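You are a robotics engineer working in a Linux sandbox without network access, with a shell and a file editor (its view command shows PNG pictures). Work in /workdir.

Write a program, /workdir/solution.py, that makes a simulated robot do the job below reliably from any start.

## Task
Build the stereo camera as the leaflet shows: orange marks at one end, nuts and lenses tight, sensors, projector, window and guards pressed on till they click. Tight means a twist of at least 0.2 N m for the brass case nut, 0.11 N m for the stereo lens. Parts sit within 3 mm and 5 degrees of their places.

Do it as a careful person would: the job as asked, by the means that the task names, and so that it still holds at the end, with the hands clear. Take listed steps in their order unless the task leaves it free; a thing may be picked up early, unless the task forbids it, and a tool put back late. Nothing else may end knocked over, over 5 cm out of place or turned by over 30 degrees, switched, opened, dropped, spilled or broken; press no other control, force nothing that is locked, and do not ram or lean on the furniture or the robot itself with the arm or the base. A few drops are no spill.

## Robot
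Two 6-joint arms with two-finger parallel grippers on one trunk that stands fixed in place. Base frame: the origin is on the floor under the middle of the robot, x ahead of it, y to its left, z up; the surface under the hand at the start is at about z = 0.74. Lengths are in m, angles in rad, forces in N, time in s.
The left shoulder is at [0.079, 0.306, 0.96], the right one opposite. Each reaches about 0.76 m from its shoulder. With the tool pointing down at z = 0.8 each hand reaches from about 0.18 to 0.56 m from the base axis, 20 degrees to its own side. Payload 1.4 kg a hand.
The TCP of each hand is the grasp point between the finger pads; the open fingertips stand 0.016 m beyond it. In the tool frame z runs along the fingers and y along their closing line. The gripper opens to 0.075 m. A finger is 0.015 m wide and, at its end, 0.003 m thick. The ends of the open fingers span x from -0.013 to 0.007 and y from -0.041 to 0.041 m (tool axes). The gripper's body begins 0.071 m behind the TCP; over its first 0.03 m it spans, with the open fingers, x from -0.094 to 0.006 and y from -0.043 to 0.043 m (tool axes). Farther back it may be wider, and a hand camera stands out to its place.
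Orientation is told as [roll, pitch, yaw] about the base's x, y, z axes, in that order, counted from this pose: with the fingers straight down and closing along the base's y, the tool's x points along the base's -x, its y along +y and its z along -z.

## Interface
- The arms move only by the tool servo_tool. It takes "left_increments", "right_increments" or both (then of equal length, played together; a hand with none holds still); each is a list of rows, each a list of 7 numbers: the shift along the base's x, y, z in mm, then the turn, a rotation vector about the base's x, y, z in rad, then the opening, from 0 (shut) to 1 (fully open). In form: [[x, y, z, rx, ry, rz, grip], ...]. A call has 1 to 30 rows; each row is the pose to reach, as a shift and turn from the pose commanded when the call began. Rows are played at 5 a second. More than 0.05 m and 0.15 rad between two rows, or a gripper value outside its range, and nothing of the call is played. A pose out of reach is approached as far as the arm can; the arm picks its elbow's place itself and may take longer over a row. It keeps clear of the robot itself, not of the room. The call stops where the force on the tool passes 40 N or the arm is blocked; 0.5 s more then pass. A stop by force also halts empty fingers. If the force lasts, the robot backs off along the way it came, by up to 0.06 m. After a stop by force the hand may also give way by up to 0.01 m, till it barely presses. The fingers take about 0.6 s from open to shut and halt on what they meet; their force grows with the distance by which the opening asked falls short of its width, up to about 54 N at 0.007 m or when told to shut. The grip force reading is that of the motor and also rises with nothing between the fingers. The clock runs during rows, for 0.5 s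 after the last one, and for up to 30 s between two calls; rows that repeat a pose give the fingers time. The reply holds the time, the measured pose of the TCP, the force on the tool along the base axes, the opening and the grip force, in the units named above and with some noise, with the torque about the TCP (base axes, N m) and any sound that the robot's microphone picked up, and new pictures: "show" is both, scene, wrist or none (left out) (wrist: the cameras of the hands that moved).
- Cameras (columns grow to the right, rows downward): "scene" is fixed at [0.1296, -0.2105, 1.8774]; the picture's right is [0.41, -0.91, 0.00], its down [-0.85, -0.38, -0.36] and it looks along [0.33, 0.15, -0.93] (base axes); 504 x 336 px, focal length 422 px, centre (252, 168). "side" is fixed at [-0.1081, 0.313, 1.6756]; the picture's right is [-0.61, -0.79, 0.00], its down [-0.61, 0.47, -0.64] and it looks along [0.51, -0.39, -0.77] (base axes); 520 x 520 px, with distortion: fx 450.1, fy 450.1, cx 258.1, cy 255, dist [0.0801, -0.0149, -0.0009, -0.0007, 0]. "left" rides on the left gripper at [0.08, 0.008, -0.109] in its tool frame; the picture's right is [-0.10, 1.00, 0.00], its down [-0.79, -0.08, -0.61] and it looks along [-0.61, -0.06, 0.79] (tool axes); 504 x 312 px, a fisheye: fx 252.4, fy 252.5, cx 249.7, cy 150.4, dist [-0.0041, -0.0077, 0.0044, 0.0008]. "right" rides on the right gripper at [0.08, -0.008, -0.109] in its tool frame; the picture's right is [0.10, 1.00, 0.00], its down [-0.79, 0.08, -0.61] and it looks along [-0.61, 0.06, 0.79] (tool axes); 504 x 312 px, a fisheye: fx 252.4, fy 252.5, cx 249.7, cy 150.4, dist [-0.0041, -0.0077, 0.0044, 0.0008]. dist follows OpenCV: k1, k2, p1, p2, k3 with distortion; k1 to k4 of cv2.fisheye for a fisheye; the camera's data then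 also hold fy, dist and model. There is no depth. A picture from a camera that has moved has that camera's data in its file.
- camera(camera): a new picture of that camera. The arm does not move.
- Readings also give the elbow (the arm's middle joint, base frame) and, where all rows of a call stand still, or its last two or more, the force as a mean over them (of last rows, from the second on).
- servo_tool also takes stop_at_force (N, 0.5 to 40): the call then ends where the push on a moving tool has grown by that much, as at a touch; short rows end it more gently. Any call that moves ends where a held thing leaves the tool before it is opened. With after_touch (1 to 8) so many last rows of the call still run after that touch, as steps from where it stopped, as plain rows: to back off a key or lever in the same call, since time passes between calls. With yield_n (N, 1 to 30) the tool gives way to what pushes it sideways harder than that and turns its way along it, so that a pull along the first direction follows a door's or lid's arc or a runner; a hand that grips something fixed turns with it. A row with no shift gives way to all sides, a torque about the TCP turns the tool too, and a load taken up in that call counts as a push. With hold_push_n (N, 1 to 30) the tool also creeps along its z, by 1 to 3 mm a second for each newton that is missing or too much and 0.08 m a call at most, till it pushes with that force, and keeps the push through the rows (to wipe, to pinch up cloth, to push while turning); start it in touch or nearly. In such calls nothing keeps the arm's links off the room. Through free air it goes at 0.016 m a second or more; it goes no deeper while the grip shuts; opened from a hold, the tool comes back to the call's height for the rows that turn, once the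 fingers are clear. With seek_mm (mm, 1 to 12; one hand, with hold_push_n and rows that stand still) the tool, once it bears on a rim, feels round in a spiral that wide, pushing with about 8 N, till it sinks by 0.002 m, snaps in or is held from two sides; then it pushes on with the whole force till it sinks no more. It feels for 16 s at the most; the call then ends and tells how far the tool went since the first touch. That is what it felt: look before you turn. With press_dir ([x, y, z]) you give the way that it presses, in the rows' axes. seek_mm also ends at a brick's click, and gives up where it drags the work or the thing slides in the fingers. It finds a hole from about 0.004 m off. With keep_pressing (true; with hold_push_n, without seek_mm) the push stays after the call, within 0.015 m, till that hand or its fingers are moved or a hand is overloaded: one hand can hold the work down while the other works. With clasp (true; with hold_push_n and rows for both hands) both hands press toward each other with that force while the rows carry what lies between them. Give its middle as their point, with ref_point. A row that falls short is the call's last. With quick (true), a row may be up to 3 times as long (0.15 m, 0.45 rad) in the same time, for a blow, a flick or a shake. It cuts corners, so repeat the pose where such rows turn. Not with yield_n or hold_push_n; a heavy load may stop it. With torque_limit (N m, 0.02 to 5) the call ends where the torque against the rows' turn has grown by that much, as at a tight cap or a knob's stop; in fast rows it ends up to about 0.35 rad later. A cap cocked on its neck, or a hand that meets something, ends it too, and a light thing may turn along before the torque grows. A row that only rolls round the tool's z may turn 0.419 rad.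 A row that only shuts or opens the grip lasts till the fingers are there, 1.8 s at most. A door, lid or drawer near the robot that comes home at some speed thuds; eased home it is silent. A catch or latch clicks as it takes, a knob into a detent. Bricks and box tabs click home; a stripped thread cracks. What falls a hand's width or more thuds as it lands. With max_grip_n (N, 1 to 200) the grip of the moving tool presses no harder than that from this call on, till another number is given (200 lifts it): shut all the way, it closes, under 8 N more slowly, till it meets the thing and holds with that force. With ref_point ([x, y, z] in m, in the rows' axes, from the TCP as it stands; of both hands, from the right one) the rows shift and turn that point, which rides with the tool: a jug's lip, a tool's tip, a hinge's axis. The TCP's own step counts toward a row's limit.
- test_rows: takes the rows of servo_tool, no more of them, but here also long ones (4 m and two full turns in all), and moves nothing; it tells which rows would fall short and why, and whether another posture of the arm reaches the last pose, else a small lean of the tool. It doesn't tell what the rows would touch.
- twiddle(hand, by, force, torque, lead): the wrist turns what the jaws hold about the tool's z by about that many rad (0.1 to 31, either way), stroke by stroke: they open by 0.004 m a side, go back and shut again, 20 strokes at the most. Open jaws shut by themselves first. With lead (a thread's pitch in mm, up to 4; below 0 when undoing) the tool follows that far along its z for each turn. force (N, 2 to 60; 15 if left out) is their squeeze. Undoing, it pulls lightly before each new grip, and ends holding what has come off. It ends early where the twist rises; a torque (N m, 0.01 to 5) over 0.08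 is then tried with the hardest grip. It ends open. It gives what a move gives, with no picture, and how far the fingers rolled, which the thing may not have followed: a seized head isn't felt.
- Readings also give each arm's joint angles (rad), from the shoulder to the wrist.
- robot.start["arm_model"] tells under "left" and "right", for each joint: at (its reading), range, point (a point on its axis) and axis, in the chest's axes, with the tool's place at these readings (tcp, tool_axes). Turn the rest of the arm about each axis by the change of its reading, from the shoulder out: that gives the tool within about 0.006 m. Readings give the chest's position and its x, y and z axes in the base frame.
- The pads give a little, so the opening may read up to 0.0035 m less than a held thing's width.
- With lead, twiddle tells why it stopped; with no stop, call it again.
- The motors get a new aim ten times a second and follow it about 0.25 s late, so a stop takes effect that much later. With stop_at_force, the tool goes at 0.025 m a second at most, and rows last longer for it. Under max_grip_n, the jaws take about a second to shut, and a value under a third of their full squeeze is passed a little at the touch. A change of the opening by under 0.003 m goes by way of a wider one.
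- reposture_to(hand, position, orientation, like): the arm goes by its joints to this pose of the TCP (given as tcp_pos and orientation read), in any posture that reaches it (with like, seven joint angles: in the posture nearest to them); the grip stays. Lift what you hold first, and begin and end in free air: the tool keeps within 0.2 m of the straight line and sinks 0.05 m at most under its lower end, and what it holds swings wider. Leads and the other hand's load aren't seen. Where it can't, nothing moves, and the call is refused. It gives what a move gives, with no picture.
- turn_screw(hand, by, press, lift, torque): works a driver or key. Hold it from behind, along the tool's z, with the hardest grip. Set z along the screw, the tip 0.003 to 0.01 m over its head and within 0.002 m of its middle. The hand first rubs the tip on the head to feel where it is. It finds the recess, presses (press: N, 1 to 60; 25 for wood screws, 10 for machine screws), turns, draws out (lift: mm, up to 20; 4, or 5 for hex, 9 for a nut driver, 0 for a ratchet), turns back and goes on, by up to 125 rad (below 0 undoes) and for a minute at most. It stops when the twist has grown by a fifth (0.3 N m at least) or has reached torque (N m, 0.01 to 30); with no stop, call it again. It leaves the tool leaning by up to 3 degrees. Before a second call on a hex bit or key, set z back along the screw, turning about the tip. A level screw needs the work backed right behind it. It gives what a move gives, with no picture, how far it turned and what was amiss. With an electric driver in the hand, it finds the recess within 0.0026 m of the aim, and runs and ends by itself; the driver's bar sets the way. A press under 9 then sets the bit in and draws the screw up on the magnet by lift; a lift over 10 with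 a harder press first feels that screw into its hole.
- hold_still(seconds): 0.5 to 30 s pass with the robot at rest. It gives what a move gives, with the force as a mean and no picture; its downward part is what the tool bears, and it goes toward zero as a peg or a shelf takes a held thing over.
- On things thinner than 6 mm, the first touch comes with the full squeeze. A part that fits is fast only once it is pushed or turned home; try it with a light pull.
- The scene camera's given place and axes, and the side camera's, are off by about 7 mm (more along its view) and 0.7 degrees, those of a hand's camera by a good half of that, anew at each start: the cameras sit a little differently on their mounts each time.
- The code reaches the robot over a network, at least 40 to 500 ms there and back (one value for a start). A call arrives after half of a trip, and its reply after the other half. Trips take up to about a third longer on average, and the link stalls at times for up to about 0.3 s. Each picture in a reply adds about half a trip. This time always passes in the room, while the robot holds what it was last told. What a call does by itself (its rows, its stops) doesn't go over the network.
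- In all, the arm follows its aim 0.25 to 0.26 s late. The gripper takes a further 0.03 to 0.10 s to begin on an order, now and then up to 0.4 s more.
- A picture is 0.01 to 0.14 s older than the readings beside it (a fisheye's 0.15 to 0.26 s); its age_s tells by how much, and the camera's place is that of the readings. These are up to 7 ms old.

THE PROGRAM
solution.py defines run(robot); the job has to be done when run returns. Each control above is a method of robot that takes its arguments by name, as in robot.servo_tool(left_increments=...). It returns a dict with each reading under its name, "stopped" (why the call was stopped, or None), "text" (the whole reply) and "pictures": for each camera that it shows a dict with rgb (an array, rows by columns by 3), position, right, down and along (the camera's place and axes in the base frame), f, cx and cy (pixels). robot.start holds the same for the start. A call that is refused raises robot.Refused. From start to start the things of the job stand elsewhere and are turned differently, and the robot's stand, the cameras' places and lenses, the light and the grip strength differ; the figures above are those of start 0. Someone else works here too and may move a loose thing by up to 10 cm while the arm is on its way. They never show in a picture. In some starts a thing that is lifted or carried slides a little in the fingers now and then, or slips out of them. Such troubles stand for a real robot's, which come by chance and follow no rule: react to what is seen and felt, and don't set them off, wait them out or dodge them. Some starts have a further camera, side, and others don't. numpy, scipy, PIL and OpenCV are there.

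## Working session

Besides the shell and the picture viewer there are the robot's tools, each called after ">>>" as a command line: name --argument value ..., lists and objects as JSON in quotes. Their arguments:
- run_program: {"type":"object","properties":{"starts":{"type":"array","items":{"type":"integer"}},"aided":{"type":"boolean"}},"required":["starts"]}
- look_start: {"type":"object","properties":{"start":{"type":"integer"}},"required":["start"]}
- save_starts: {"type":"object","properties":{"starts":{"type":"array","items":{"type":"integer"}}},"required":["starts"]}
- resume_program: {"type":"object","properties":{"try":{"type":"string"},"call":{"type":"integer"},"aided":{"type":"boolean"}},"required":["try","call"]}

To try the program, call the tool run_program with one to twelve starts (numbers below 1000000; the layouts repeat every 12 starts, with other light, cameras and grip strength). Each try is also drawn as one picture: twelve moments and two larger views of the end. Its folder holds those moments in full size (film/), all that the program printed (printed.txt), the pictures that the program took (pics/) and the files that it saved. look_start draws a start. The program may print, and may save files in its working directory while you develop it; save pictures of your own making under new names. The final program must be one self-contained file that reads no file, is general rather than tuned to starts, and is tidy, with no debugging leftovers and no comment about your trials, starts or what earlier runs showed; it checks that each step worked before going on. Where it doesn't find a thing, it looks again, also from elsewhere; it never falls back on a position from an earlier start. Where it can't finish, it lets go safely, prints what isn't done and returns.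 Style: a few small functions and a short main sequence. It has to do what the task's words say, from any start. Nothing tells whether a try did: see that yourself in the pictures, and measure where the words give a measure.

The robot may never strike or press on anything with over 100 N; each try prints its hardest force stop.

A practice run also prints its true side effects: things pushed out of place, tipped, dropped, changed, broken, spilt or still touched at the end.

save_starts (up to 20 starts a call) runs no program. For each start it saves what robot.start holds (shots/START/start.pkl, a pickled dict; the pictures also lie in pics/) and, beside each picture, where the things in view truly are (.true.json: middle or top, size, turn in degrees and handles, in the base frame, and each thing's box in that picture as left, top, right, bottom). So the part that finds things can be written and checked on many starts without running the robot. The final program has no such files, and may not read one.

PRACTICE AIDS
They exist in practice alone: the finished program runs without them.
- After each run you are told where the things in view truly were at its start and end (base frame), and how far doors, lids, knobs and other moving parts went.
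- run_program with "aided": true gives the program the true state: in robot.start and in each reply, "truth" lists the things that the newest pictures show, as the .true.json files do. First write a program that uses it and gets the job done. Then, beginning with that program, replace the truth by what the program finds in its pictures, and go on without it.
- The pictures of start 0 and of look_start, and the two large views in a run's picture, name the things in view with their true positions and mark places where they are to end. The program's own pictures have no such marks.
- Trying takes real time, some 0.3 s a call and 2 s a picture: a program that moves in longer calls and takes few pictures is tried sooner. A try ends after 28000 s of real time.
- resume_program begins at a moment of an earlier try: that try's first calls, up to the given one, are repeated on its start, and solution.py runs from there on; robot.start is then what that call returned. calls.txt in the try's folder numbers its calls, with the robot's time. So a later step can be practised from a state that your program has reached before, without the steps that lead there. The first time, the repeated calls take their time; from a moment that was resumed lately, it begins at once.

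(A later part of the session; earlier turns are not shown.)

View /workdir/view/a.png

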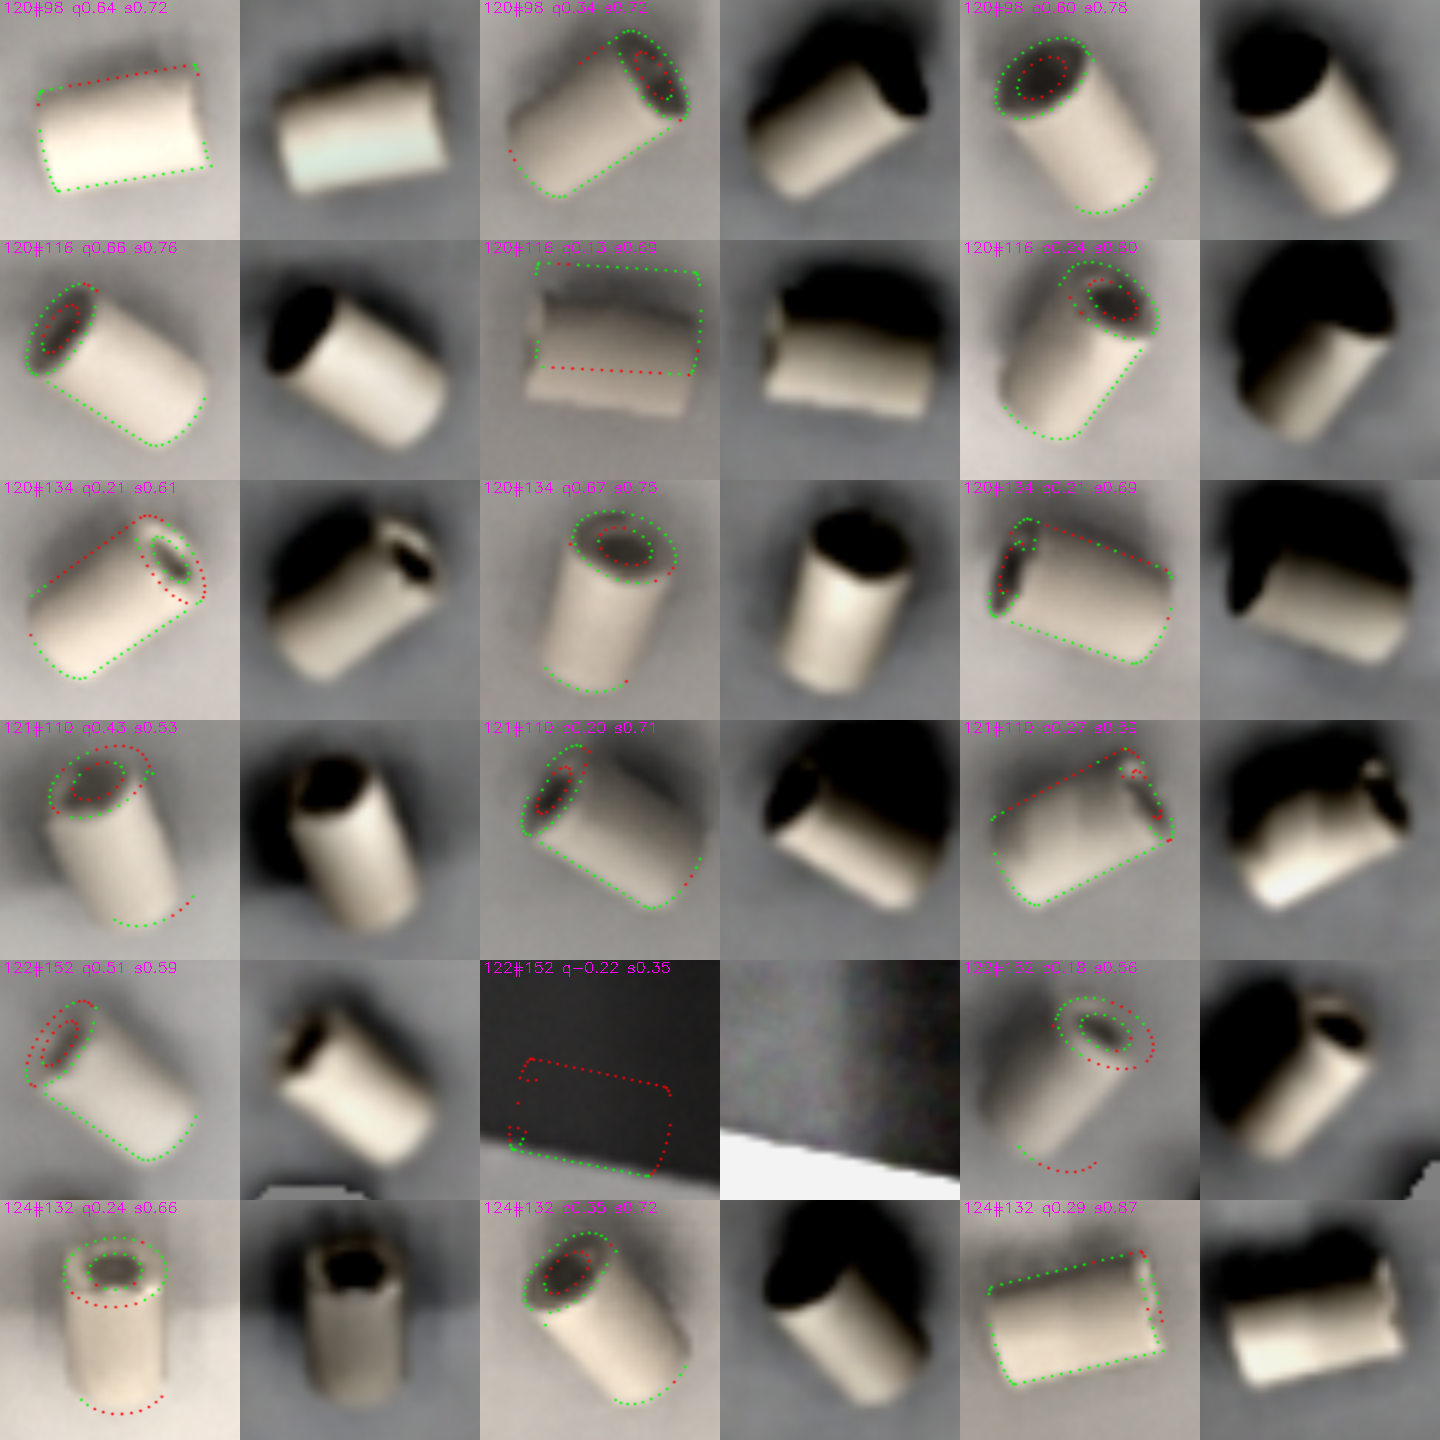

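```bash
cd /workdir; ls; ls dev dev/src; wc -l dev/src/*; cat dev/mk.sh
```

```text
dev
log.txt
pics
runs
shots
solution.py
start0
view
dev:
ba.py
ba2.py
calls.py
core.py
dbg.py
drop.py
e0.py
e1.py
e2.py
e3.py
e4.py
e5.py
e6.py
e7.py
e8.py
fit.py
inhand.pkl
insp.py
k0.py
kin.py
lags.py
layout0.pkl
layout1.pkl
layout10.pkl
layout11.pkl
layout2.pkl
layout3.pkl
layout4.pkl
layout5.pkl
layout6.pkl
layout7.pkl
layout8.pkl
layout9.pkl
lg.sh
mk.sh
mock.py
models.py
mont.py
p1.py
replay.py
rows.py
show.py
solution_018.py
src
src_v1
src_v2
src_v3
src_v4
src_v5
src_v6
src_v7
sub.py
t1.py
t10.py
t11.py
t12.py
t13.py
t14.py
t15.py
t16.py
t2.py
t20.py
t21.py
t22.py
t23.py
t24.py
t25.py
t26.py
t27.py
t28.py
t29.py
t3.py
t30.py
t31.py
t32.py
t33.py
t34.py
t35.py
t36.py
t4.py
t40.py
t41.py
t42.py
t43.py
t44.py
t45.py
t46.py
t47.py
t48.py
t49.py
t5.py
t50.py
t51.py
t52.py
t53.py
t54.py
t55.py
t56.py
t6.py
t7.py
t8.py
t9.py
tumble.py
x1.py
x2.py
x3.py
x4.py
x_ring.py
xlib.py
zoom.py

dev/src:
a_geometry.py
b_shapes.py
c_vision.py
d_belief.py
e_arm.py
e_find.py
f_plan.py
g_cell.py
h_job.py
  168 dev/src/a_geometry.py
  154 dev/src/b_shapes.py
  188 dev/src/c_vision.py
  242 dev/src/d_belief.py
  156 dev/src/e_arm.py
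  144 dev/src/e_find.py
  180 dev/src/f_plan.py
  271 dev/src/g_cell.py
  404 dev/src/h_job.py
 1907 total
#!/bin/bash
cd /workdir; cat dev/src/[a-y]_*.py dev/dbg.py "$@" > solution.py; python -c "import ast;ast.parse(open('solution.py').read())"
```

```bash
cd /workdir; cat dev/src/g_cell.py
```

```text
# ---------------------------------------------------------------- the two arms at the table

COUNTS = {"plate": 1, "board": 1, "sensor": 2, "projector": 1, "spacer": 2, "shell": 1, "nut": 2, "lens": 2, "window": 1, "guard": 2}
# Stances of the left hand from which its camera sees its half of the table; the right hand's are mirrored.
VIEWS = np.array([
    [0.50, 0.20, 0.95, -0.4, 0.2], [0.45, 0.14, 0.92, 1.2, -0.15], [0.40, 0.30, 0.95, 0.0, 0.0], [0.40, 0.40, 0.95, -1.2, -0.15],
    [0.25, 0.30, 0.95, 0.0, -0.15], [0.40, 0.30, 0.95, 0.8, 0.0], [0.50, 0.30, 0.95, 0.8, 0.2], [0.50, 0.40, 0.98, 0.8, 0.3],
    [0.45, 0.07, 0.92, 1.2, -0.3], [0.50, 0.14, 0.95, -1.2, 0.3], [0.50, 0.30, 0.95, -0.8, 0.2], [0.45, 0.40, 0.92, -1.2, -0.15]])
PLATE_VIEWS = np.array([[-0.06, 0.06, 0.19, -0.2, 0.1], [-0.12, 0.1, 0.15, -0.6, 0.3], [-0.03, 0.03, 0.12, -0.2, 0.4]])  # from the plate
PARKED = np.array([0.26, 0.42, 0.92, 0.5, 0.1])
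LEAFLET_GAP, LEAFLET_LEAN = 0.115, 0.4  # the leaflet leans back from at least this far behind the plate
BENCH = np.array([[-0.225, -0.48], [LEAFLET_GAP, 0.52]])  # the room for parts, from the plate


def mirrored(arm, stance):
    return pose_of(stance * np.array([1, SIDE[arm.hand], 1, SIDE[arm.hand], 1]))


def gently(rows):
    """The share of a way that is done after each row, where it is to be started and stopped gently."""
    count = np.arange(1, math.ceil(rows) + 3)
    pace = np.minimum(1, 0.35 * np.minimum(count, count[::-1]))
    return np.cumsum(pace) / pace.sum()


def paced(arm, stances, speed):
    """Tool poses along a line of stances, a row apart."""
    stances = np.vstack([np.linspace(a, b, 12) for a, b in zip(stances, stances[1:])])
    steps, bends = np.diff(stances, axis=0), np.diff(arm.joints_for(pose_of(stances))[:, 2])
    rows = np.max([5 * np.linalg.norm(steps[:, :3], axis=1), 1.8 * np.linalg.norm(steps[:, 3:], axis=1), 1.5 * np.abs(bends)], 0) / speed
    marks = np.r_[0, np.cumsum(rows + 1e-6)]
    return pose_of(np.stack([np.interp(gently(marks[-1]) * marks[-1], marks, column) for column in stances.T], -1))


def raised(arm, stance, level, bend=0.42):
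    """The stance at this height or its own, tilted or drawn in toward the shoulder as far as that takes."""
    stance = np.r_[stance[:2], max(stance[2], level), stance[3:]]
    inward = np.r_[shoulder(arm.hand)[:2] - stance[:2], 0, 0, 0]
    tries = stance + np.vstack([np.outer(np.arange(0, 0.5, 0.05), np.eye(5)[4]), np.outer(np.arange(0, 0.3, 0.01), inward)])
    return tries[np.argmax(ease(arm, pose_of(tries), bend) > 0)]


class Cell:
    """The arms, the things on the table and what is believed about them."""

    def __init__(self, robot):
        self.belief, self.things, self.picture = Belief(), [], None
        self.arms = [Arm(robot, self.belief, hand) for hand in SIDE]
        self.busy, self.fallen = self.arms[0], set()  # the arm that moved last, and the kinds of which one may have fallen over

    def the(self, kind):
        return next((thing for thing in self.things if thing.kind == kind), None)

    def loose(self, kind):
        return [thing for thing in self.things if thing.kind == kind and thing.parent is None]

    def small_parts(self):
        """The small things that rest on the table."""
        return [thing for thing in self.things
                if thing.parent is None and thing.kind not in LONG_KINDS and thing.middle[2] < TABLE_Z + thing.model.radius]

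    def others(self, *left_out):
        return [thing for thing in self.things if thing not in left_out]

    def forget(self, thing):
        if thing in self.things:
            self.things.remove(thing)
            self.belief.remove(thing)

    def add(self, kind, place, shift, turn):
        thing = Thing(self.belief, kind, None, place, on_table(shift, turn, place))
        self.things = sorted(self.things + [thing], key=lambda t: -t.model.radius)
        return thing

    def admit(self, sighting, match):
        thing = self.add(sighting.kind, slid(sighting.pose, match.picture.camera.pose @ match.T), 50, 300)
        believe(match, thing)
        return thing

    def look(self, arm, reach=0.25):
        """Updates the belief from the hand camera. Returns for each thing in view how well it shows."""
        self.picture, found = arm.picture(), {}
        self.picture.hide_fingers(arm.width)
        near = [thing for thing in self.things if np.linalg.norm(thing.position - arm.camera.position) < reach + thing.model.radius]
        for _ in range(2):
            for thing in near:
                if not found.get(thing):
                    found[thing] = recognise(self.picture, thing, self.things)
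            standing = [found[thing] for thing in near if thing is not arm.held and found[thing] is not None]
            if any(standing) or not standing:
                break
            arm.doubt()
        return found

    def scan_long(self, arm):
        """Looks, and also takes in long things that lie in new places."""
        found = self.look(arm, 0.56)
        for kind in LONG_KINDS:
            known = self.the(kind)
            if known is None or known.parent is None and found.get(known) == 0:
                view = TableView(self.picture)
                sighting = view.long_sighting(kind)
                match = view.confirm(sighting)
                if match and known and kind == "plate":
                    believe(match, known)
                    found = self.look(arm, 0.56)
                elif match:
                    self.forget(known)
                    found[self.admit(sighting, match)] = match.score
        return found

    def scan(self, arm):
        """The same for all things; small ones that have gone are forgotten."""
        found, view, taken = self.scan_long(arm), TableView(self.picture), []
        loose = [thing for thing in self.things if thing.parent is None and thing.kind not in LONG_KINDS and not thing.quarters]
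        for thing in self.others(*loose):
            if thing.parent is not None or thing.kind == "plate" or thing.quarters or found.get(thing):
                view.leave_out(thing.model, thing.pose)
        gone = {thing for thing in loose if found.get(thing) == 0 and view.share_shown(thing.model, thing.pose) == 1}
        for sighting in sorted(view.small_sightings(), key=lambda s: -s.quality):
            place = MODELS[sighting.kind].middle_at(sighting.pose)
            match = all(np.linalg.norm(place - other) > 0.022 for other in taken) and view.confirm(sighting)
            if match:
                taken.append(place)
                there = {thing for thing in loose if np.linalg.norm(thing.middle - place) < 0.022}
                same = {thing for thing in there if thing.kind == sighting.kind and found.get(thing) != 0}
                gone |= there - same
                if not same:
                    found[self.admit(sighting, match)] = match.score
        for thing in gone:
            self.forget(thing)
        return found

    def survey(self, enough, scan):
        """Goes over the table with both hand cameras, a few views at a time, until enough is found."""
        for first, arm in itertools.product(range(0, len(VIEWS), 4), self.arms):
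            for view in VIEWS[first:first + 4]:
                if enough():
                    return
                self.view_from(arm, mirrored(arm, view), scan)

    def view_from(self, arm, goal, scan):
        arm.opening = FULL_OPENING
        self.visit(arm, pose_of(raised(arm, stance_of(arm.hand, goal), 0, 0.7)))
        if not arm.calibrated:
            arm.calibrate_camera()
        return scan(arm)

    def inspect(self, spot, fallen):
        """Looks at a spot on the table from three sides, and takes in the small thing there, however it rests."""
        arm, views = self.arms[int(spot[1] < 0)], []
        there = [thing for thing in self.small_parts() if math.dist(thing.middle[:2], spot[:2]) < 0.018]
        for yaw in bearing(arm.hand, spot) + np.array([-1.3, 1.3, 0]):
            goals = tool_pose([[*spot[:2], TABLE_Z + height] for height in (0.075, 0.1, 0.125)], [yaw] * 3, 0.2) @ upright([0.04, 0, 0])
            self.view_from(arm, goals[np.argmax(clearance(hand_points(FULL_OPENING), goals, self.things) > 0.015)], self.scan_long)
            views.append(TableView(self.picture))
            for thing in self.others(*there):
                views[-1].leave_out(thing.model, thing.pose)
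        for thing in there:
            self.forget(thing)
        quality, kind, place = identify(views, spot, fallen)
        if quality > 0.5:
            self.add(kind, place, 4, 120).inspected = True
            self.look(arm)

    def find(self, kind):
        """Makes sure of a loose part of this kind. If one may have fallen over, each spot that could be it is inspected."""
        fallen, spots, done = kind if kind in self.fallen - set(LONG_KINDS) else None, [], []

        def search(arm):
            self.scan(arm)
            if fallen:
                view = TableView(self.picture)
                for thing in self.others(*self.small_parts()):
                    view.leave_out(thing.model, thing.pose)
                spots[:] = [MODELS[kind].middle_at(s.pose) for s in sorted(view.small_sightings(fallen), key=lambda s: -s.quality)
                            if s.kind == kind and s.quality > 0.3]

        def found():
            for thing in self.small_parts():
                if thing.kind == fallen and not thing.inspected:
                    self.inspect(thing.middle, fallen)
            for spot in spots:
                if not self.loose(kind) and spot[0] < self.far_limit(0.8) and all(math.dist(spot, other) > 0.02 for other in done):
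                    done.append(spot)
                    self.inspect(spot, fallen)
            return self.loose(kind)

        self.survey(found, search)
        if not found():
            raise Trouble(f"no {kind} is to be seen")

    def locate(self, arm):
        """Learns on the plate where the hand truly is, from scratch if the pictures don't bear out what is believed."""
        plate = self.the("plate")
        for _ in range(3):
            shown = (self.view_from(arm, shifted(mirrored(arm, view), plate.position), self.scan_long).get(plate) for view in PLATE_VIEWS)
            if all(itertools.islice(shown, 1, None)):
                return
            arm.unlearn()
        raise Trouble(f"the {arm.hand} hand's camera doesn't make out the base plate")

    def get_bearings(self):
        """Finds the plate, the two hands and then the parts."""
        for arm in sorted(self.arms, key=lambda arm: -SIDE[arm.hand] * arm.pose[1, 3]):
            arm.calibrate_camera()
            self.park(arm)
        self.survey(lambda: self.the("plate"), self.scan_long)
        if not self.the("plate"):
            raise Trouble("the base plate isn't to be seen")
        for arm in self.arms:
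            self.locate(arm)
        self.survey(lambda: all(len(self.loose(kind)) >= count for kind, count in COUNTS.items()), self.scan)

    def far_limit(self, heights):
        """How far ahead of the robot something may be at these heights without nearing the leaflet."""
        plate = self.the("plate")
        return (plate.position[0] if plate else 1) + LEAFLET_GAP + LEAFLET_LEAN * (heights - TABLE_Z)

    def free_places(self, thing, yaws, quarters=0, step=0.02):
        """Poses to set a thing down in, on the bench round the plate and clear of the other things."""
        low, high = self.the("plate").position[:2] + BENCH
        turned = [thing.model.resting(quarters, yaw) for yaw in np.radians(yaws)]
        places = np.array([shifted(T, [x, y, TABLE_Z]) for x, y, T in itertools.product(*map(np.arange, low, high, [step] * 2), turned)])
        corners = carried(np.c_[CORNERS * thing.model.extent, np.zeros(4)], places)[..., :2]
        places = places[((corners > low) & (corners < high)).all((1, 2))]
        return places[clearance(thing.model.footprint, places, self.others(thing)) > 0.015]

    def route(self, arm, goal):
        """Stances that lead to a pose by the lowest way that is clear, going across only between the trunk and the leaflet."""
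        start, end = stance_of(arm.hand, arm.pose), stance_of(arm.hand, goal)
        load = apply(arm.held.local, arm.held.model.outline) if arm.held else FINGER[4:5]
        points, obstacles, routes = np.vstack([hand_points(arm.opening), load]), self.others(arm.held), []
        both = pose_of(np.array([start, end]))
        hanging = carried(load, both) - both[:, None, :3, 3]
        drop, sweep = -hanging[..., 2].min(), np.linalg.norm(hanging[..., :2], axis=2).max()
        needed = min(0.025 if sweep > 0.1 else 0.015, 0.8 * clearance(points, both, obstacles).min())
        for level, least_tilt, near_limit in itertools.product(np.arange(TABLE_Z + HOVER + drop, 1.0, 0.015), (-1, 0.2), (0, 0.33)):
            over = [raised(arm, stance, level) for stance in (start, end)]
            front = [np.r_[np.clip(x, near_limit, self.far_limit(z - drop) - sweep), y, z, yaw, max(tilt, least_tilt)] for x, y, z, yaw, tilt in over]
            stances = [start, over[0], *front, over[1], end]
            poses = paced(arm, stances, 0.04)
            routes.append((min(clearance(points, poses, obstacles).min() - needed, (ease(arm, poses, 0.5).min() + 0.3) / 20, 0), stances))
            if routes[-1][0] == 0:
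                break
        return max(routes, key=lambda route: route[0])[1]

    def travel(self, arm, goal, **options):
        self.busy = arm
        for _ in range(3):
            if arm.adrift:
                arm.nudge(np.r_[UP * 0.045, 0, 0, 0], speed=0.1)
                arm.find_command()
            arm.follow([*paced(arm, self.route(arm, goal), 0.12 if arm.held else 0.18)[:-1], goal], **options)
            if not arm.adrift and np.linalg.norm(arm.pose[:3, 3] - goal[:3, 3]) < 0.03:
                return
            arm.adrift = True
        raise Trouble(f"the {arm.hand} arm doesn't get where it should")

    def park(self, arm):
        if np.linalg.norm(arm.pose[:3, 3] - mirrored(arm, PARKED)[:3, 3]) > 0.04:
            self.travel(arm, mirrored(arm, PARKED), rest=1)

    def visit(self, arm, goal):
        """Brings the hand to rest at a pose for a picture, with the other arm out of its way."""
        for other in self.arms:
            if other is not arm:
                self.park(other)
        self.travel(arm, goal, rest=3, look=True)
```

```bash
cd /workdir; cat dev/src/f_plan.py; cat dev/src/a_geometry.py
```

```text
# ---------------------------------------------------------------- choosing grips

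TILTS = np.radians([8, 15, 22, 29, 36, 43, 49])
FALLEN_TILTS = np.radians([-131, -41, 22, 49, 112, 139, 202, -68])  # against the thing's own axis
ANY_WAY = range(0, 360, 10)
HOVER = 0.058  # clears every part that stands on the table, and every seat's studs
Carry = collections.namedtuple("Carry", "merit thing arm grip taking leaving")


class Grip:
    """Where a thing is held: at x along it, by this width, with the fingertips so high over its foot and the pads so far
    ahead of its axis (mm, degrees). Some grips hide the seat from the hand's camera; they only serve to move the thing."""

    def __init__(self, x, width, tips, yaws, drawback=0.0, hides_seat=False, ahead=0):
        self.x, self.width, self.tips, self.ahead, self.yaws = x * MM, width * MM, tips * MM, ahead * MM, np.radians(yaws)
        self.drawback, self.hides_seat = drawback, hides_seat

    def tool(self, yaw, tilt):
        """Tool poses in the thing's frame."""
        T = tool_pose([self.x, 0, self.tips], yaw, tilt)
        rise = (FINGER[4, 0] - PAD[0]) * np.sin(tilt) + (FINGER[4, 2] - PAD[2]) * np.cos(tilt)
        return shifted(T, np.multiply.outer(rise, UP) + self.ahead * np.cross(T[..., :3, 1], UP) - T[..., :3, :3] @ PAD)


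class FallenGrip(Grip):
    """A grip near a small thing's middle that keeps the fingertips off the table however the thing rests."""

    def __init__(self, kind):
        usual, model = GRIPS[kind][0], MODELS[kind]
        super().__init__(0, usual.width / MM, 0, np.degrees(usual.yaws))
        self.middle, self.room = UP * model.height / 2, np.r_[model.extent, model.height / 2] - 2.5 * MM

    def tool(self, yaw, tilt):
        tips = apply(tool_pose([0, 0, 0], 0, tilt), FINGER[4:7:2] - PAD)
        x, _, z = self.middle + np.clip(0, -self.room - tips.min(0), self.room - tips.max(0))
        T = tool_pose(np.stack([x * np.cos(yaw), x * np.sin(yaw), z + 0 * yaw], -1), yaw, tilt)
        return shifted(T, -T[..., :3, :3] @ PAD)


GRIPS = {
    "board": [*[Grip(e * SINK_X, 15.6, 5, [yaw]) for e in ENDS for yaw in (90, 270)],
              *[Grip(e * SINK_X, 28, 5, [yaw], hides_seat=True) for e in ENDS for yaw in (0, 180)]],
    "shell": [*[Grip(x, 56, 9, [yaw], 0.12 * bool(x)) for x in (-30, 0, 30) for yaw in (0, 180)],
              *[Grip(e * LENS_X, 34.8, 31.5, [yaw], 0.3, hides_seat=True) for e in ENDS for yaw in (70, 90, 110, 250, 270, 290)]],
    "sensor": [Grip(0, 28, 3.5, [0, 90, 180, 270])],
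    "projector": [Grip(0, 28.6, 8, ANY_WAY, ahead=3)],
    "spacer": [Grip(0, 14, 6, ANY_WAY)],
    "nut": [Grip(0, 24, 3.5, ANY_WAY)],
    "window": [Grip(0, 28, 8, ANY_WAY)],
    "lens": [Grip(0, 29.6, 15, ANY_WAY)],
    "guard": [Grip(0, 42, 22, ANY_WAY)],
}
TRUNK = Model(box(0, 0, 135, 420, 90, 260, BLACK), box(0, 0, 110, 110, -700, 700, BLACK))
WALL = Model(box(720, 0, 100, 600, -700, 700, WHITE))  # at the bench's right end, in the plate's frame


def hand_points(opening):
    """Points over the surface of the fingers, the gripper's body and the camera, in the tool frame."""
    depths = np.array([16, 13, 10, 8, 6, 4, 2, 0, -2, -4, -8, -14, -28, -45, -60]) * MM
    thickness = np.interp(-depths, np.array([-16, -5.4, 10.7, 32.8, 58]) * MM, np.array([2.6, 4.7, 7.5, 16.5, 29]) * MM)
    finger = [[x, y, z] for z, thick in zip(depths, thickness) for x in np.linspace(z - 20 * MM, 6.7 * MM, 3 + (z < -0.01))
              for y in (0, thick)]
    body = list(itertools.product([-0.094, -0.044, 0.01], [-0.045, 0, 0.045], [-0.071, -0.11, -0.15]))
    camera = [[x, y, z] for x, z in ((0.04, -0.12), (0.068, -0.116), (0.09, -0.099), (0.107, -0.121)) for y in (-0.022, 0, 0.022)]
    return np.vstack([*on_both_fingers(np.array(finger), opening), body, camera])


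def carried(points, T):
    return points @ np.swapaxes(T[..., :3, :3], -1, -2) + T[..., None, :3, 3]


def clearance(points, T, things):
    """For one or many poses, how near the points that ride on them come to the things, the wall and the trunk."""
    world = carried(points, T)
    room = np.full(world.shape[:-1], 0.05)
    fixed = [(TRUNK, upright(UP * TABLE_Z))] + [(WALL, thing.pose) for thing in things if thing.kind == "plate"]
    for model, place in fixed + [(thing.model, thing.pose) for thing in things]:
        local = (world - place[:3, 3]) @ place[:3, :3]
        near = (np.abs(local[..., :2]) < model.extent + 0.02).all(-1) & (local[..., 2] < model.height + 0.02)
        room[near] = np.minimum(room[near], model.distance(local[near]))
    return room.min(-1)


def roomy_opening(T, width, least_play, things):
    """An opening with as much play round this width as the neighbours leave room for."""
    plays = np.array([16, 13, 10, 7, 4]) * MM
    return width + next((play for play in plays if clearance(hand_points(width + play), T, things) > min(3 * MM, play / 3)), least_play)


def ease(arm, T, bend=0.5):
    """How well the arm reaches poses: 1 or more at ease, below 0 not at all."""
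    joints = arm.joints_for(T)
    spare = (np.minimum(joints - JOINT_LOW, JOINT_HIGH - joints) - JOINT_MARGIN).min(-1)
    return np.minimum(spare / 0.1, (joints[..., 2] - bend) / 0.5)


def merit(arm, T, opening, things, hover=HOVER):
    """How good poses are to pick or place at, and to come down to from above."""
    value = np.full(T.shape[:-2], -9.0)
    level = (np.abs(T[..., 2, 1]) < 0.15) & (T[..., 2, 2] < -0.55) & (T[..., 2, 0] < 0.7)
    T = T[level]
    worth = np.minimum(np.minimum(ease(arm, T), 2 * ease(arm, shifted(T, UP * hover), 0.4)), 1)
    good = worth > 0
    if good.any():
        points = hand_points(opening)
        room = np.minimum(clearance(points, T[good], things), clearance(points, shifted(T[good], UP * hover), []))
        worth[good] = np.minimum(worth[good], np.minimum(room / (3 * MM), 0.8 + room / 0.075))
    for mishap in arm.mishaps:
        worth -= 0.25 * np.exp(-(((T - mishap)[:, :2, 3] / 0.04) ** 2).sum(1) - 2 * ((T - mishap)[:, :3, :3] ** 2).sum((1, 2)))
    joints = arm.joints_for(T)
    value[level] = worth - 0.1 * (joints[:, 4] - math.pi / 2) ** 2 - 0.03 * joints[:, 5] ** 2
    return value


class Holds:
    """All the ways to hold a thing: by either arm, with each grip, at each tilt."""

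    def __init__(self, arms, thing, obstacles):
        self.thing, self.obstacles = thing, obstacles
        grips, tilts = ([FallenGrip(thing.kind)], FALLEN_TILTS) if thing.quarters else (GRIPS[thing.kind], TILTS)
        self.ways = list(itertools.product(arms, grips, tilts))
        self.first, self.taking = self.rate(thing.pose[None], 10 * MM, obstacles)

    def rate(self, places, play, obstacles, swing=0.0, hover=HOVER):
        """For each way and each place of the thing, the best merit and the tool's pose on the thing that has it."""
        values, tools = [], []
        for arm, grip, tilt in self.ways:
            turned = grip.tool(grip.yaws, tilt)
            value = merit(arm, places[:, None] @ turned, grip.width + play, obstacles, hover)
            for turn in swing * np.array([-1, -0.5, 0.5, 1]) if swing else ():
                there = merit(arm, places[:, None] @ grip.tool(grip.yaws + turn, tilt), grip.width, obstacles)
                value = np.minimum(value, np.maximum(there + 0.5, np.minimum(value / 2, 0.4) if abs(turn) > 0.5 else -9))
                value -= 0.1 * swing * (there < 0.6)
            values.append(value.max(1) - 0.3 * (tilt - 0.35) ** 2 * (self.thing.quarters == 0) - grip.drawback)
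            tools.append(turned[value.argmax(1)])
        return np.array(values), np.array(tools)

    def rate_place(self, place):
        return self.rate(place[None], 3 * MM, self.obstacles)

    def rate_seat(self, seat):
        values, tools = self.rate(seat.pose[None], 3 * MM, self.obstacles, max(seat.step.turns), seat.hover)
        return values - [[9 * grip.hides_seat] for _, grip, _ in self.ways], tools

    def carry(self, last, leaving):
        """The best way to take the thing to a place that has been rated."""
        value = np.minimum(self.first, last)[:, 0]
        best = np.argmax(value + 0.2 * np.maximum(self.first, last)[:, 0])
        return Carry(value[best], self.thing, *self.ways[best][:2], self.taking[best, 0], leaving[best, 0])

    def detour(self, places):
        return 0.15 * np.linalg.norm(places[:, :3, 3] - self.thing.position, axis=1)

    def stopover(self, places, last):
        """Of the places, the best one to set the thing down and take it anew on the way to a rated place, with its merit."""
        for obstacles in ([], self.obstacles):
            between = self.rate(places, 12 * MM, obstacles)[0]
            there, onward = np.minimum(self.first, between).max(0), np.minimum(between, last).max(0)
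            value = np.minimum(there, onward)
            order = np.argsort(self.detour(places) - value - 0.2 * np.maximum(there, onward) - 0.1 * between.max(0))[:60]
            places = places[order]
        return value[order[0]], places[0]


def widest_stroke(arms, kind, position, obstacles):
    """The arm, tilt and range of yaws that turn a round thing farthest in one stroke. A bent arm is steadier."""
    grip, strokes = GRIPS[kind][0], []
    for arm, tilt, bend in itertools.product(arms, TILTS, (0.5, 0.75)):
        yaws = bearing(arm.hand, position) + np.radians(np.arange(-110, 111, 5))
        tools = shifted(grip.tool(yaws, tilt), position)
        good = ((ease(arm, tools, bend) > 0.4) & (ease(arm, shifted(tools, UP * (MODELS[kind].height - grip.tips + 0.012))) > 0)
                & (clearance(hand_points(grip.width + 9 * MM), tools, obstacles) > 2.2 * MM))
        runs = [yaws[list(run)] for usable, run in itertools.groupby(range(len(yaws)), good.__getitem__) if usable]
        runs = [run[max(0, len(run) - 34) // 2:][:34] for run in runs if len(run) > 4]
        strokes += [(np.ptp(run) + 4 * bend - 0.6 * abs(tilt - 0.3) - 0.3 * len(arm.mishaps), arm, tilt, run[-1], run[0]) for run in runs]
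    if not strokes:
        raise Trouble(f"there is no room to turn the {kind}")
    return max(strokes, key=lambda stroke: stroke[0])[1:]
"""Builds the stereo camera of the leaflet with two soft arms, guided by their hand cameras."""
import collections
import contextlib
import itertools
import math
import re

import cv2
import numpy as np
from scipy.linalg import block_diag
from scipy.spatial.transform import Rotation

MM = 0.001
TABLE_Z = 0.74
SIDE = {"left": 1, "right": -1}
UP = np.array([0.0, 0.0, 1.0])
FULL_OPENING = 0.075


class Trouble(Exception):
    """Something didn't work out; another try may mend it."""


class Moved(Trouble):
    """Things don't lie as they were believed to."""


class Slipped(Trouble):
    """A held part has left the fingers."""


# ---------------------------------------------------------------- poses

def rotation(vector):
    return cv2.Rodrigues(np.asarray(vector, float))[0]


def rotation_vector(R):
    return Rotation.from_matrix(R).as_rotvec()


def pose(R, position):
    T = np.eye(4)
    T[:3, :3], T[:3, 3] = R, position
    return T


def upright(position, yaw=0.0):
    return pose(rotation(UP * yaw), position)


def shifted(T, shift):
    T = T.copy()
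    T[..., :3, 3] += shift
    return T


def inverse(T):
    return pose(T[:3, :3].T, -T[:3, :3].T @ T[:3, 3])


def apply(T, points):
    return np.asarray(points) @ T[:3, :3].T + T[:3, 3]


def twist(step):
    return pose(rotation(step[3:]), step[:3])


def untwist(T):
    return np.r_[T[:3, 3], rotation_vector(T[:3, :3])]


def adjoint(T):
    """Carries a small motion (shift, turn) from T's own frame to the outer one."""
    R = T[:3, :3]
    return np.block([[R, np.cross(T[:3, 3], R.T).T], [np.zeros((3, 3)), R]])


def yaw_of(T):
    return math.atan2(T[1, 0], T[0, 0])


def lean_of(T):
    return math.acos(np.clip(T[2, 2], -1, 1))


def wrapped(angle, period=2 * math.pi):
    return (angle + period / 2) % period - period / 2


def difference(A, B):
    """The shift and turn, in the base's axes, that lead from pose A to pose B."""
    return np.r_[B[:3, 3] - A[:3, 3], rotation_vector(B[:3, :3] @ A[:3, :3].T)]


def stepped(T, step):
    return pose(rotation(step[3:]) @ T[:3, :3], T[:3, 3] + step[:3])


def slid(T, toward):
    """The pose that comes nearest to another by sliding and turning on the level."""
    return stepped(T, difference(T, toward) * [1, 1, 0, 0, 0, 1])


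def tool_pose(position, yaw, tilt):
    """Fingers down, then tilted away from the hand camera about their level closing line."""
    yaw, tilt = np.broadcast_arrays(yaw, tilt)
    c, s, ct, st = np.cos(yaw), np.sin(yaw), np.cos(tilt), np.sin(tilt)
    T = np.zeros(yaw.shape + (4, 4))
    T[..., :3, 0] = np.stack([-c * ct, -s * ct, -st], -1)
    T[..., :3, 1] = np.stack([-s, c, 0 * c], -1)
    T[..., :3, 2] = np.stack([c * st, s * st, -ct], -1)
    T[..., 3, 3] = 1
    return shifted(T, position)


# ---------------------------------------------------------------- the arms' kinematics

JOINT_LOW = np.array([-2.56, -1.51, 0.33, -1.51, 0.06, -2.03])
JOINT_HIGH = np.array([3.0, 2.04, 3.03, 1.51, 3.08, 2.03])
JOINT_MARGIN = np.array([0.1, 0.1, 0, 0.16, 0.1, 0.1])  # by this much a joint may meet its end before it reads so
JOINT_HOME = np.array([0, 0, 1, 1, 1, 0]) * math.pi / 2
JOINT_POINTS = np.array([[0, 0, 0], [20, 0, 0], [20, 0, 264], [265, 0, 324], [265, 0, 250], [265, 0, 250]]) * MM
UPPER_ARM, FOREARM, STRAIGHT_ELBOW = 0.264, math.hypot(0.245, 0.06), math.atan2(0.06, 0.245)
TOOL_DOWN = np.diag([-1.0, 1.0, -1.0])


def shoulder(hand):
    return np.array([0.06, 0.3 * SIDE[hand], 0.96])


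def bearing(hand, position):
    """The direction in which the arm reaches out to a position."""
    offset = position - shoulder(hand)
    return math.atan2(offset[1], offset[0])


def forward(hand, joints):
    """The tool's pose, and the small motion that each joint gives it."""
    side = SIDE[hand]
    axes = np.array([[0, 0, -side], [0, 1, 0], [0, 1, 0], [0, 1, 0], [side, 0, 0], [0, 0, side]], float)
    T, points, turned_axes = upright(shoulder(hand)), [], []
    for point, axis, angle in zip(JOINT_POINTS, axes, joints - JOINT_HOME):
        points.append(apply(T, point))
        turned_axes.append(T[:3, :3] @ axis)
        R = rotation(axis * angle)
        T = T @ pose(R, point - R @ point)
    return T @ pose(TOOL_DOWN, [0.221, 0, 0.0837]), np.hstack([np.cross(points, turned_axes), turned_axes]).T


def backward(hand, T):
    """Joint angles for one or many tool poses; the elbow is straight where they lie too far."""
    side, x, z = SIDE[hand], T[..., :3, 0], T[..., :3, 2]
    wrist = T[..., :3, 3] - 0.1663 * z - 0.044 * x - shoulder(hand)
    swing = np.arctan2(wrist[..., 1], wrist[..., 0])
    c, s = np.cos(swing), np.sin(swing)
    tilt = np.arctan2(z[..., 0] * c + z[..., 1] * s, -z[..., 2])
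    out = wrist[..., 0] * c + wrist[..., 1] * s - 0.02 - 0.074 * np.sin(tilt)
    up = wrist[..., 2] + 0.074 * np.cos(tilt)
    cosine = (out ** 2 + up ** 2 - UPPER_ARM ** 2 - FOREARM ** 2) / (2 * UPPER_ARM * FOREARM)
    bend = np.arccos(np.clip(cosine, -1, 1))
    lift = np.arctan2(out, up) - np.arctan2(FOREARM * np.sin(bend), UPPER_ARM + FOREARM * np.cos(bend))
    elbow = bend + STRAIGHT_ELBOW
    sway = math.pi / 2 + side * np.arcsin(np.clip(z[..., 1] * c - z[..., 0] * s, -1, 1))
    sway_axis = np.stack([c * np.cos(tilt), s * np.cos(tilt), np.sin(tilt)], -1)
    roll = side * np.arctan2((np.cross(sway_axis, x) * z).sum(-1), -(sway_axis * x).sum(-1))
    return np.stack([-side * swing, lift, elbow, math.pi - tilt - lift - elbow, sway, roll], -1)
```

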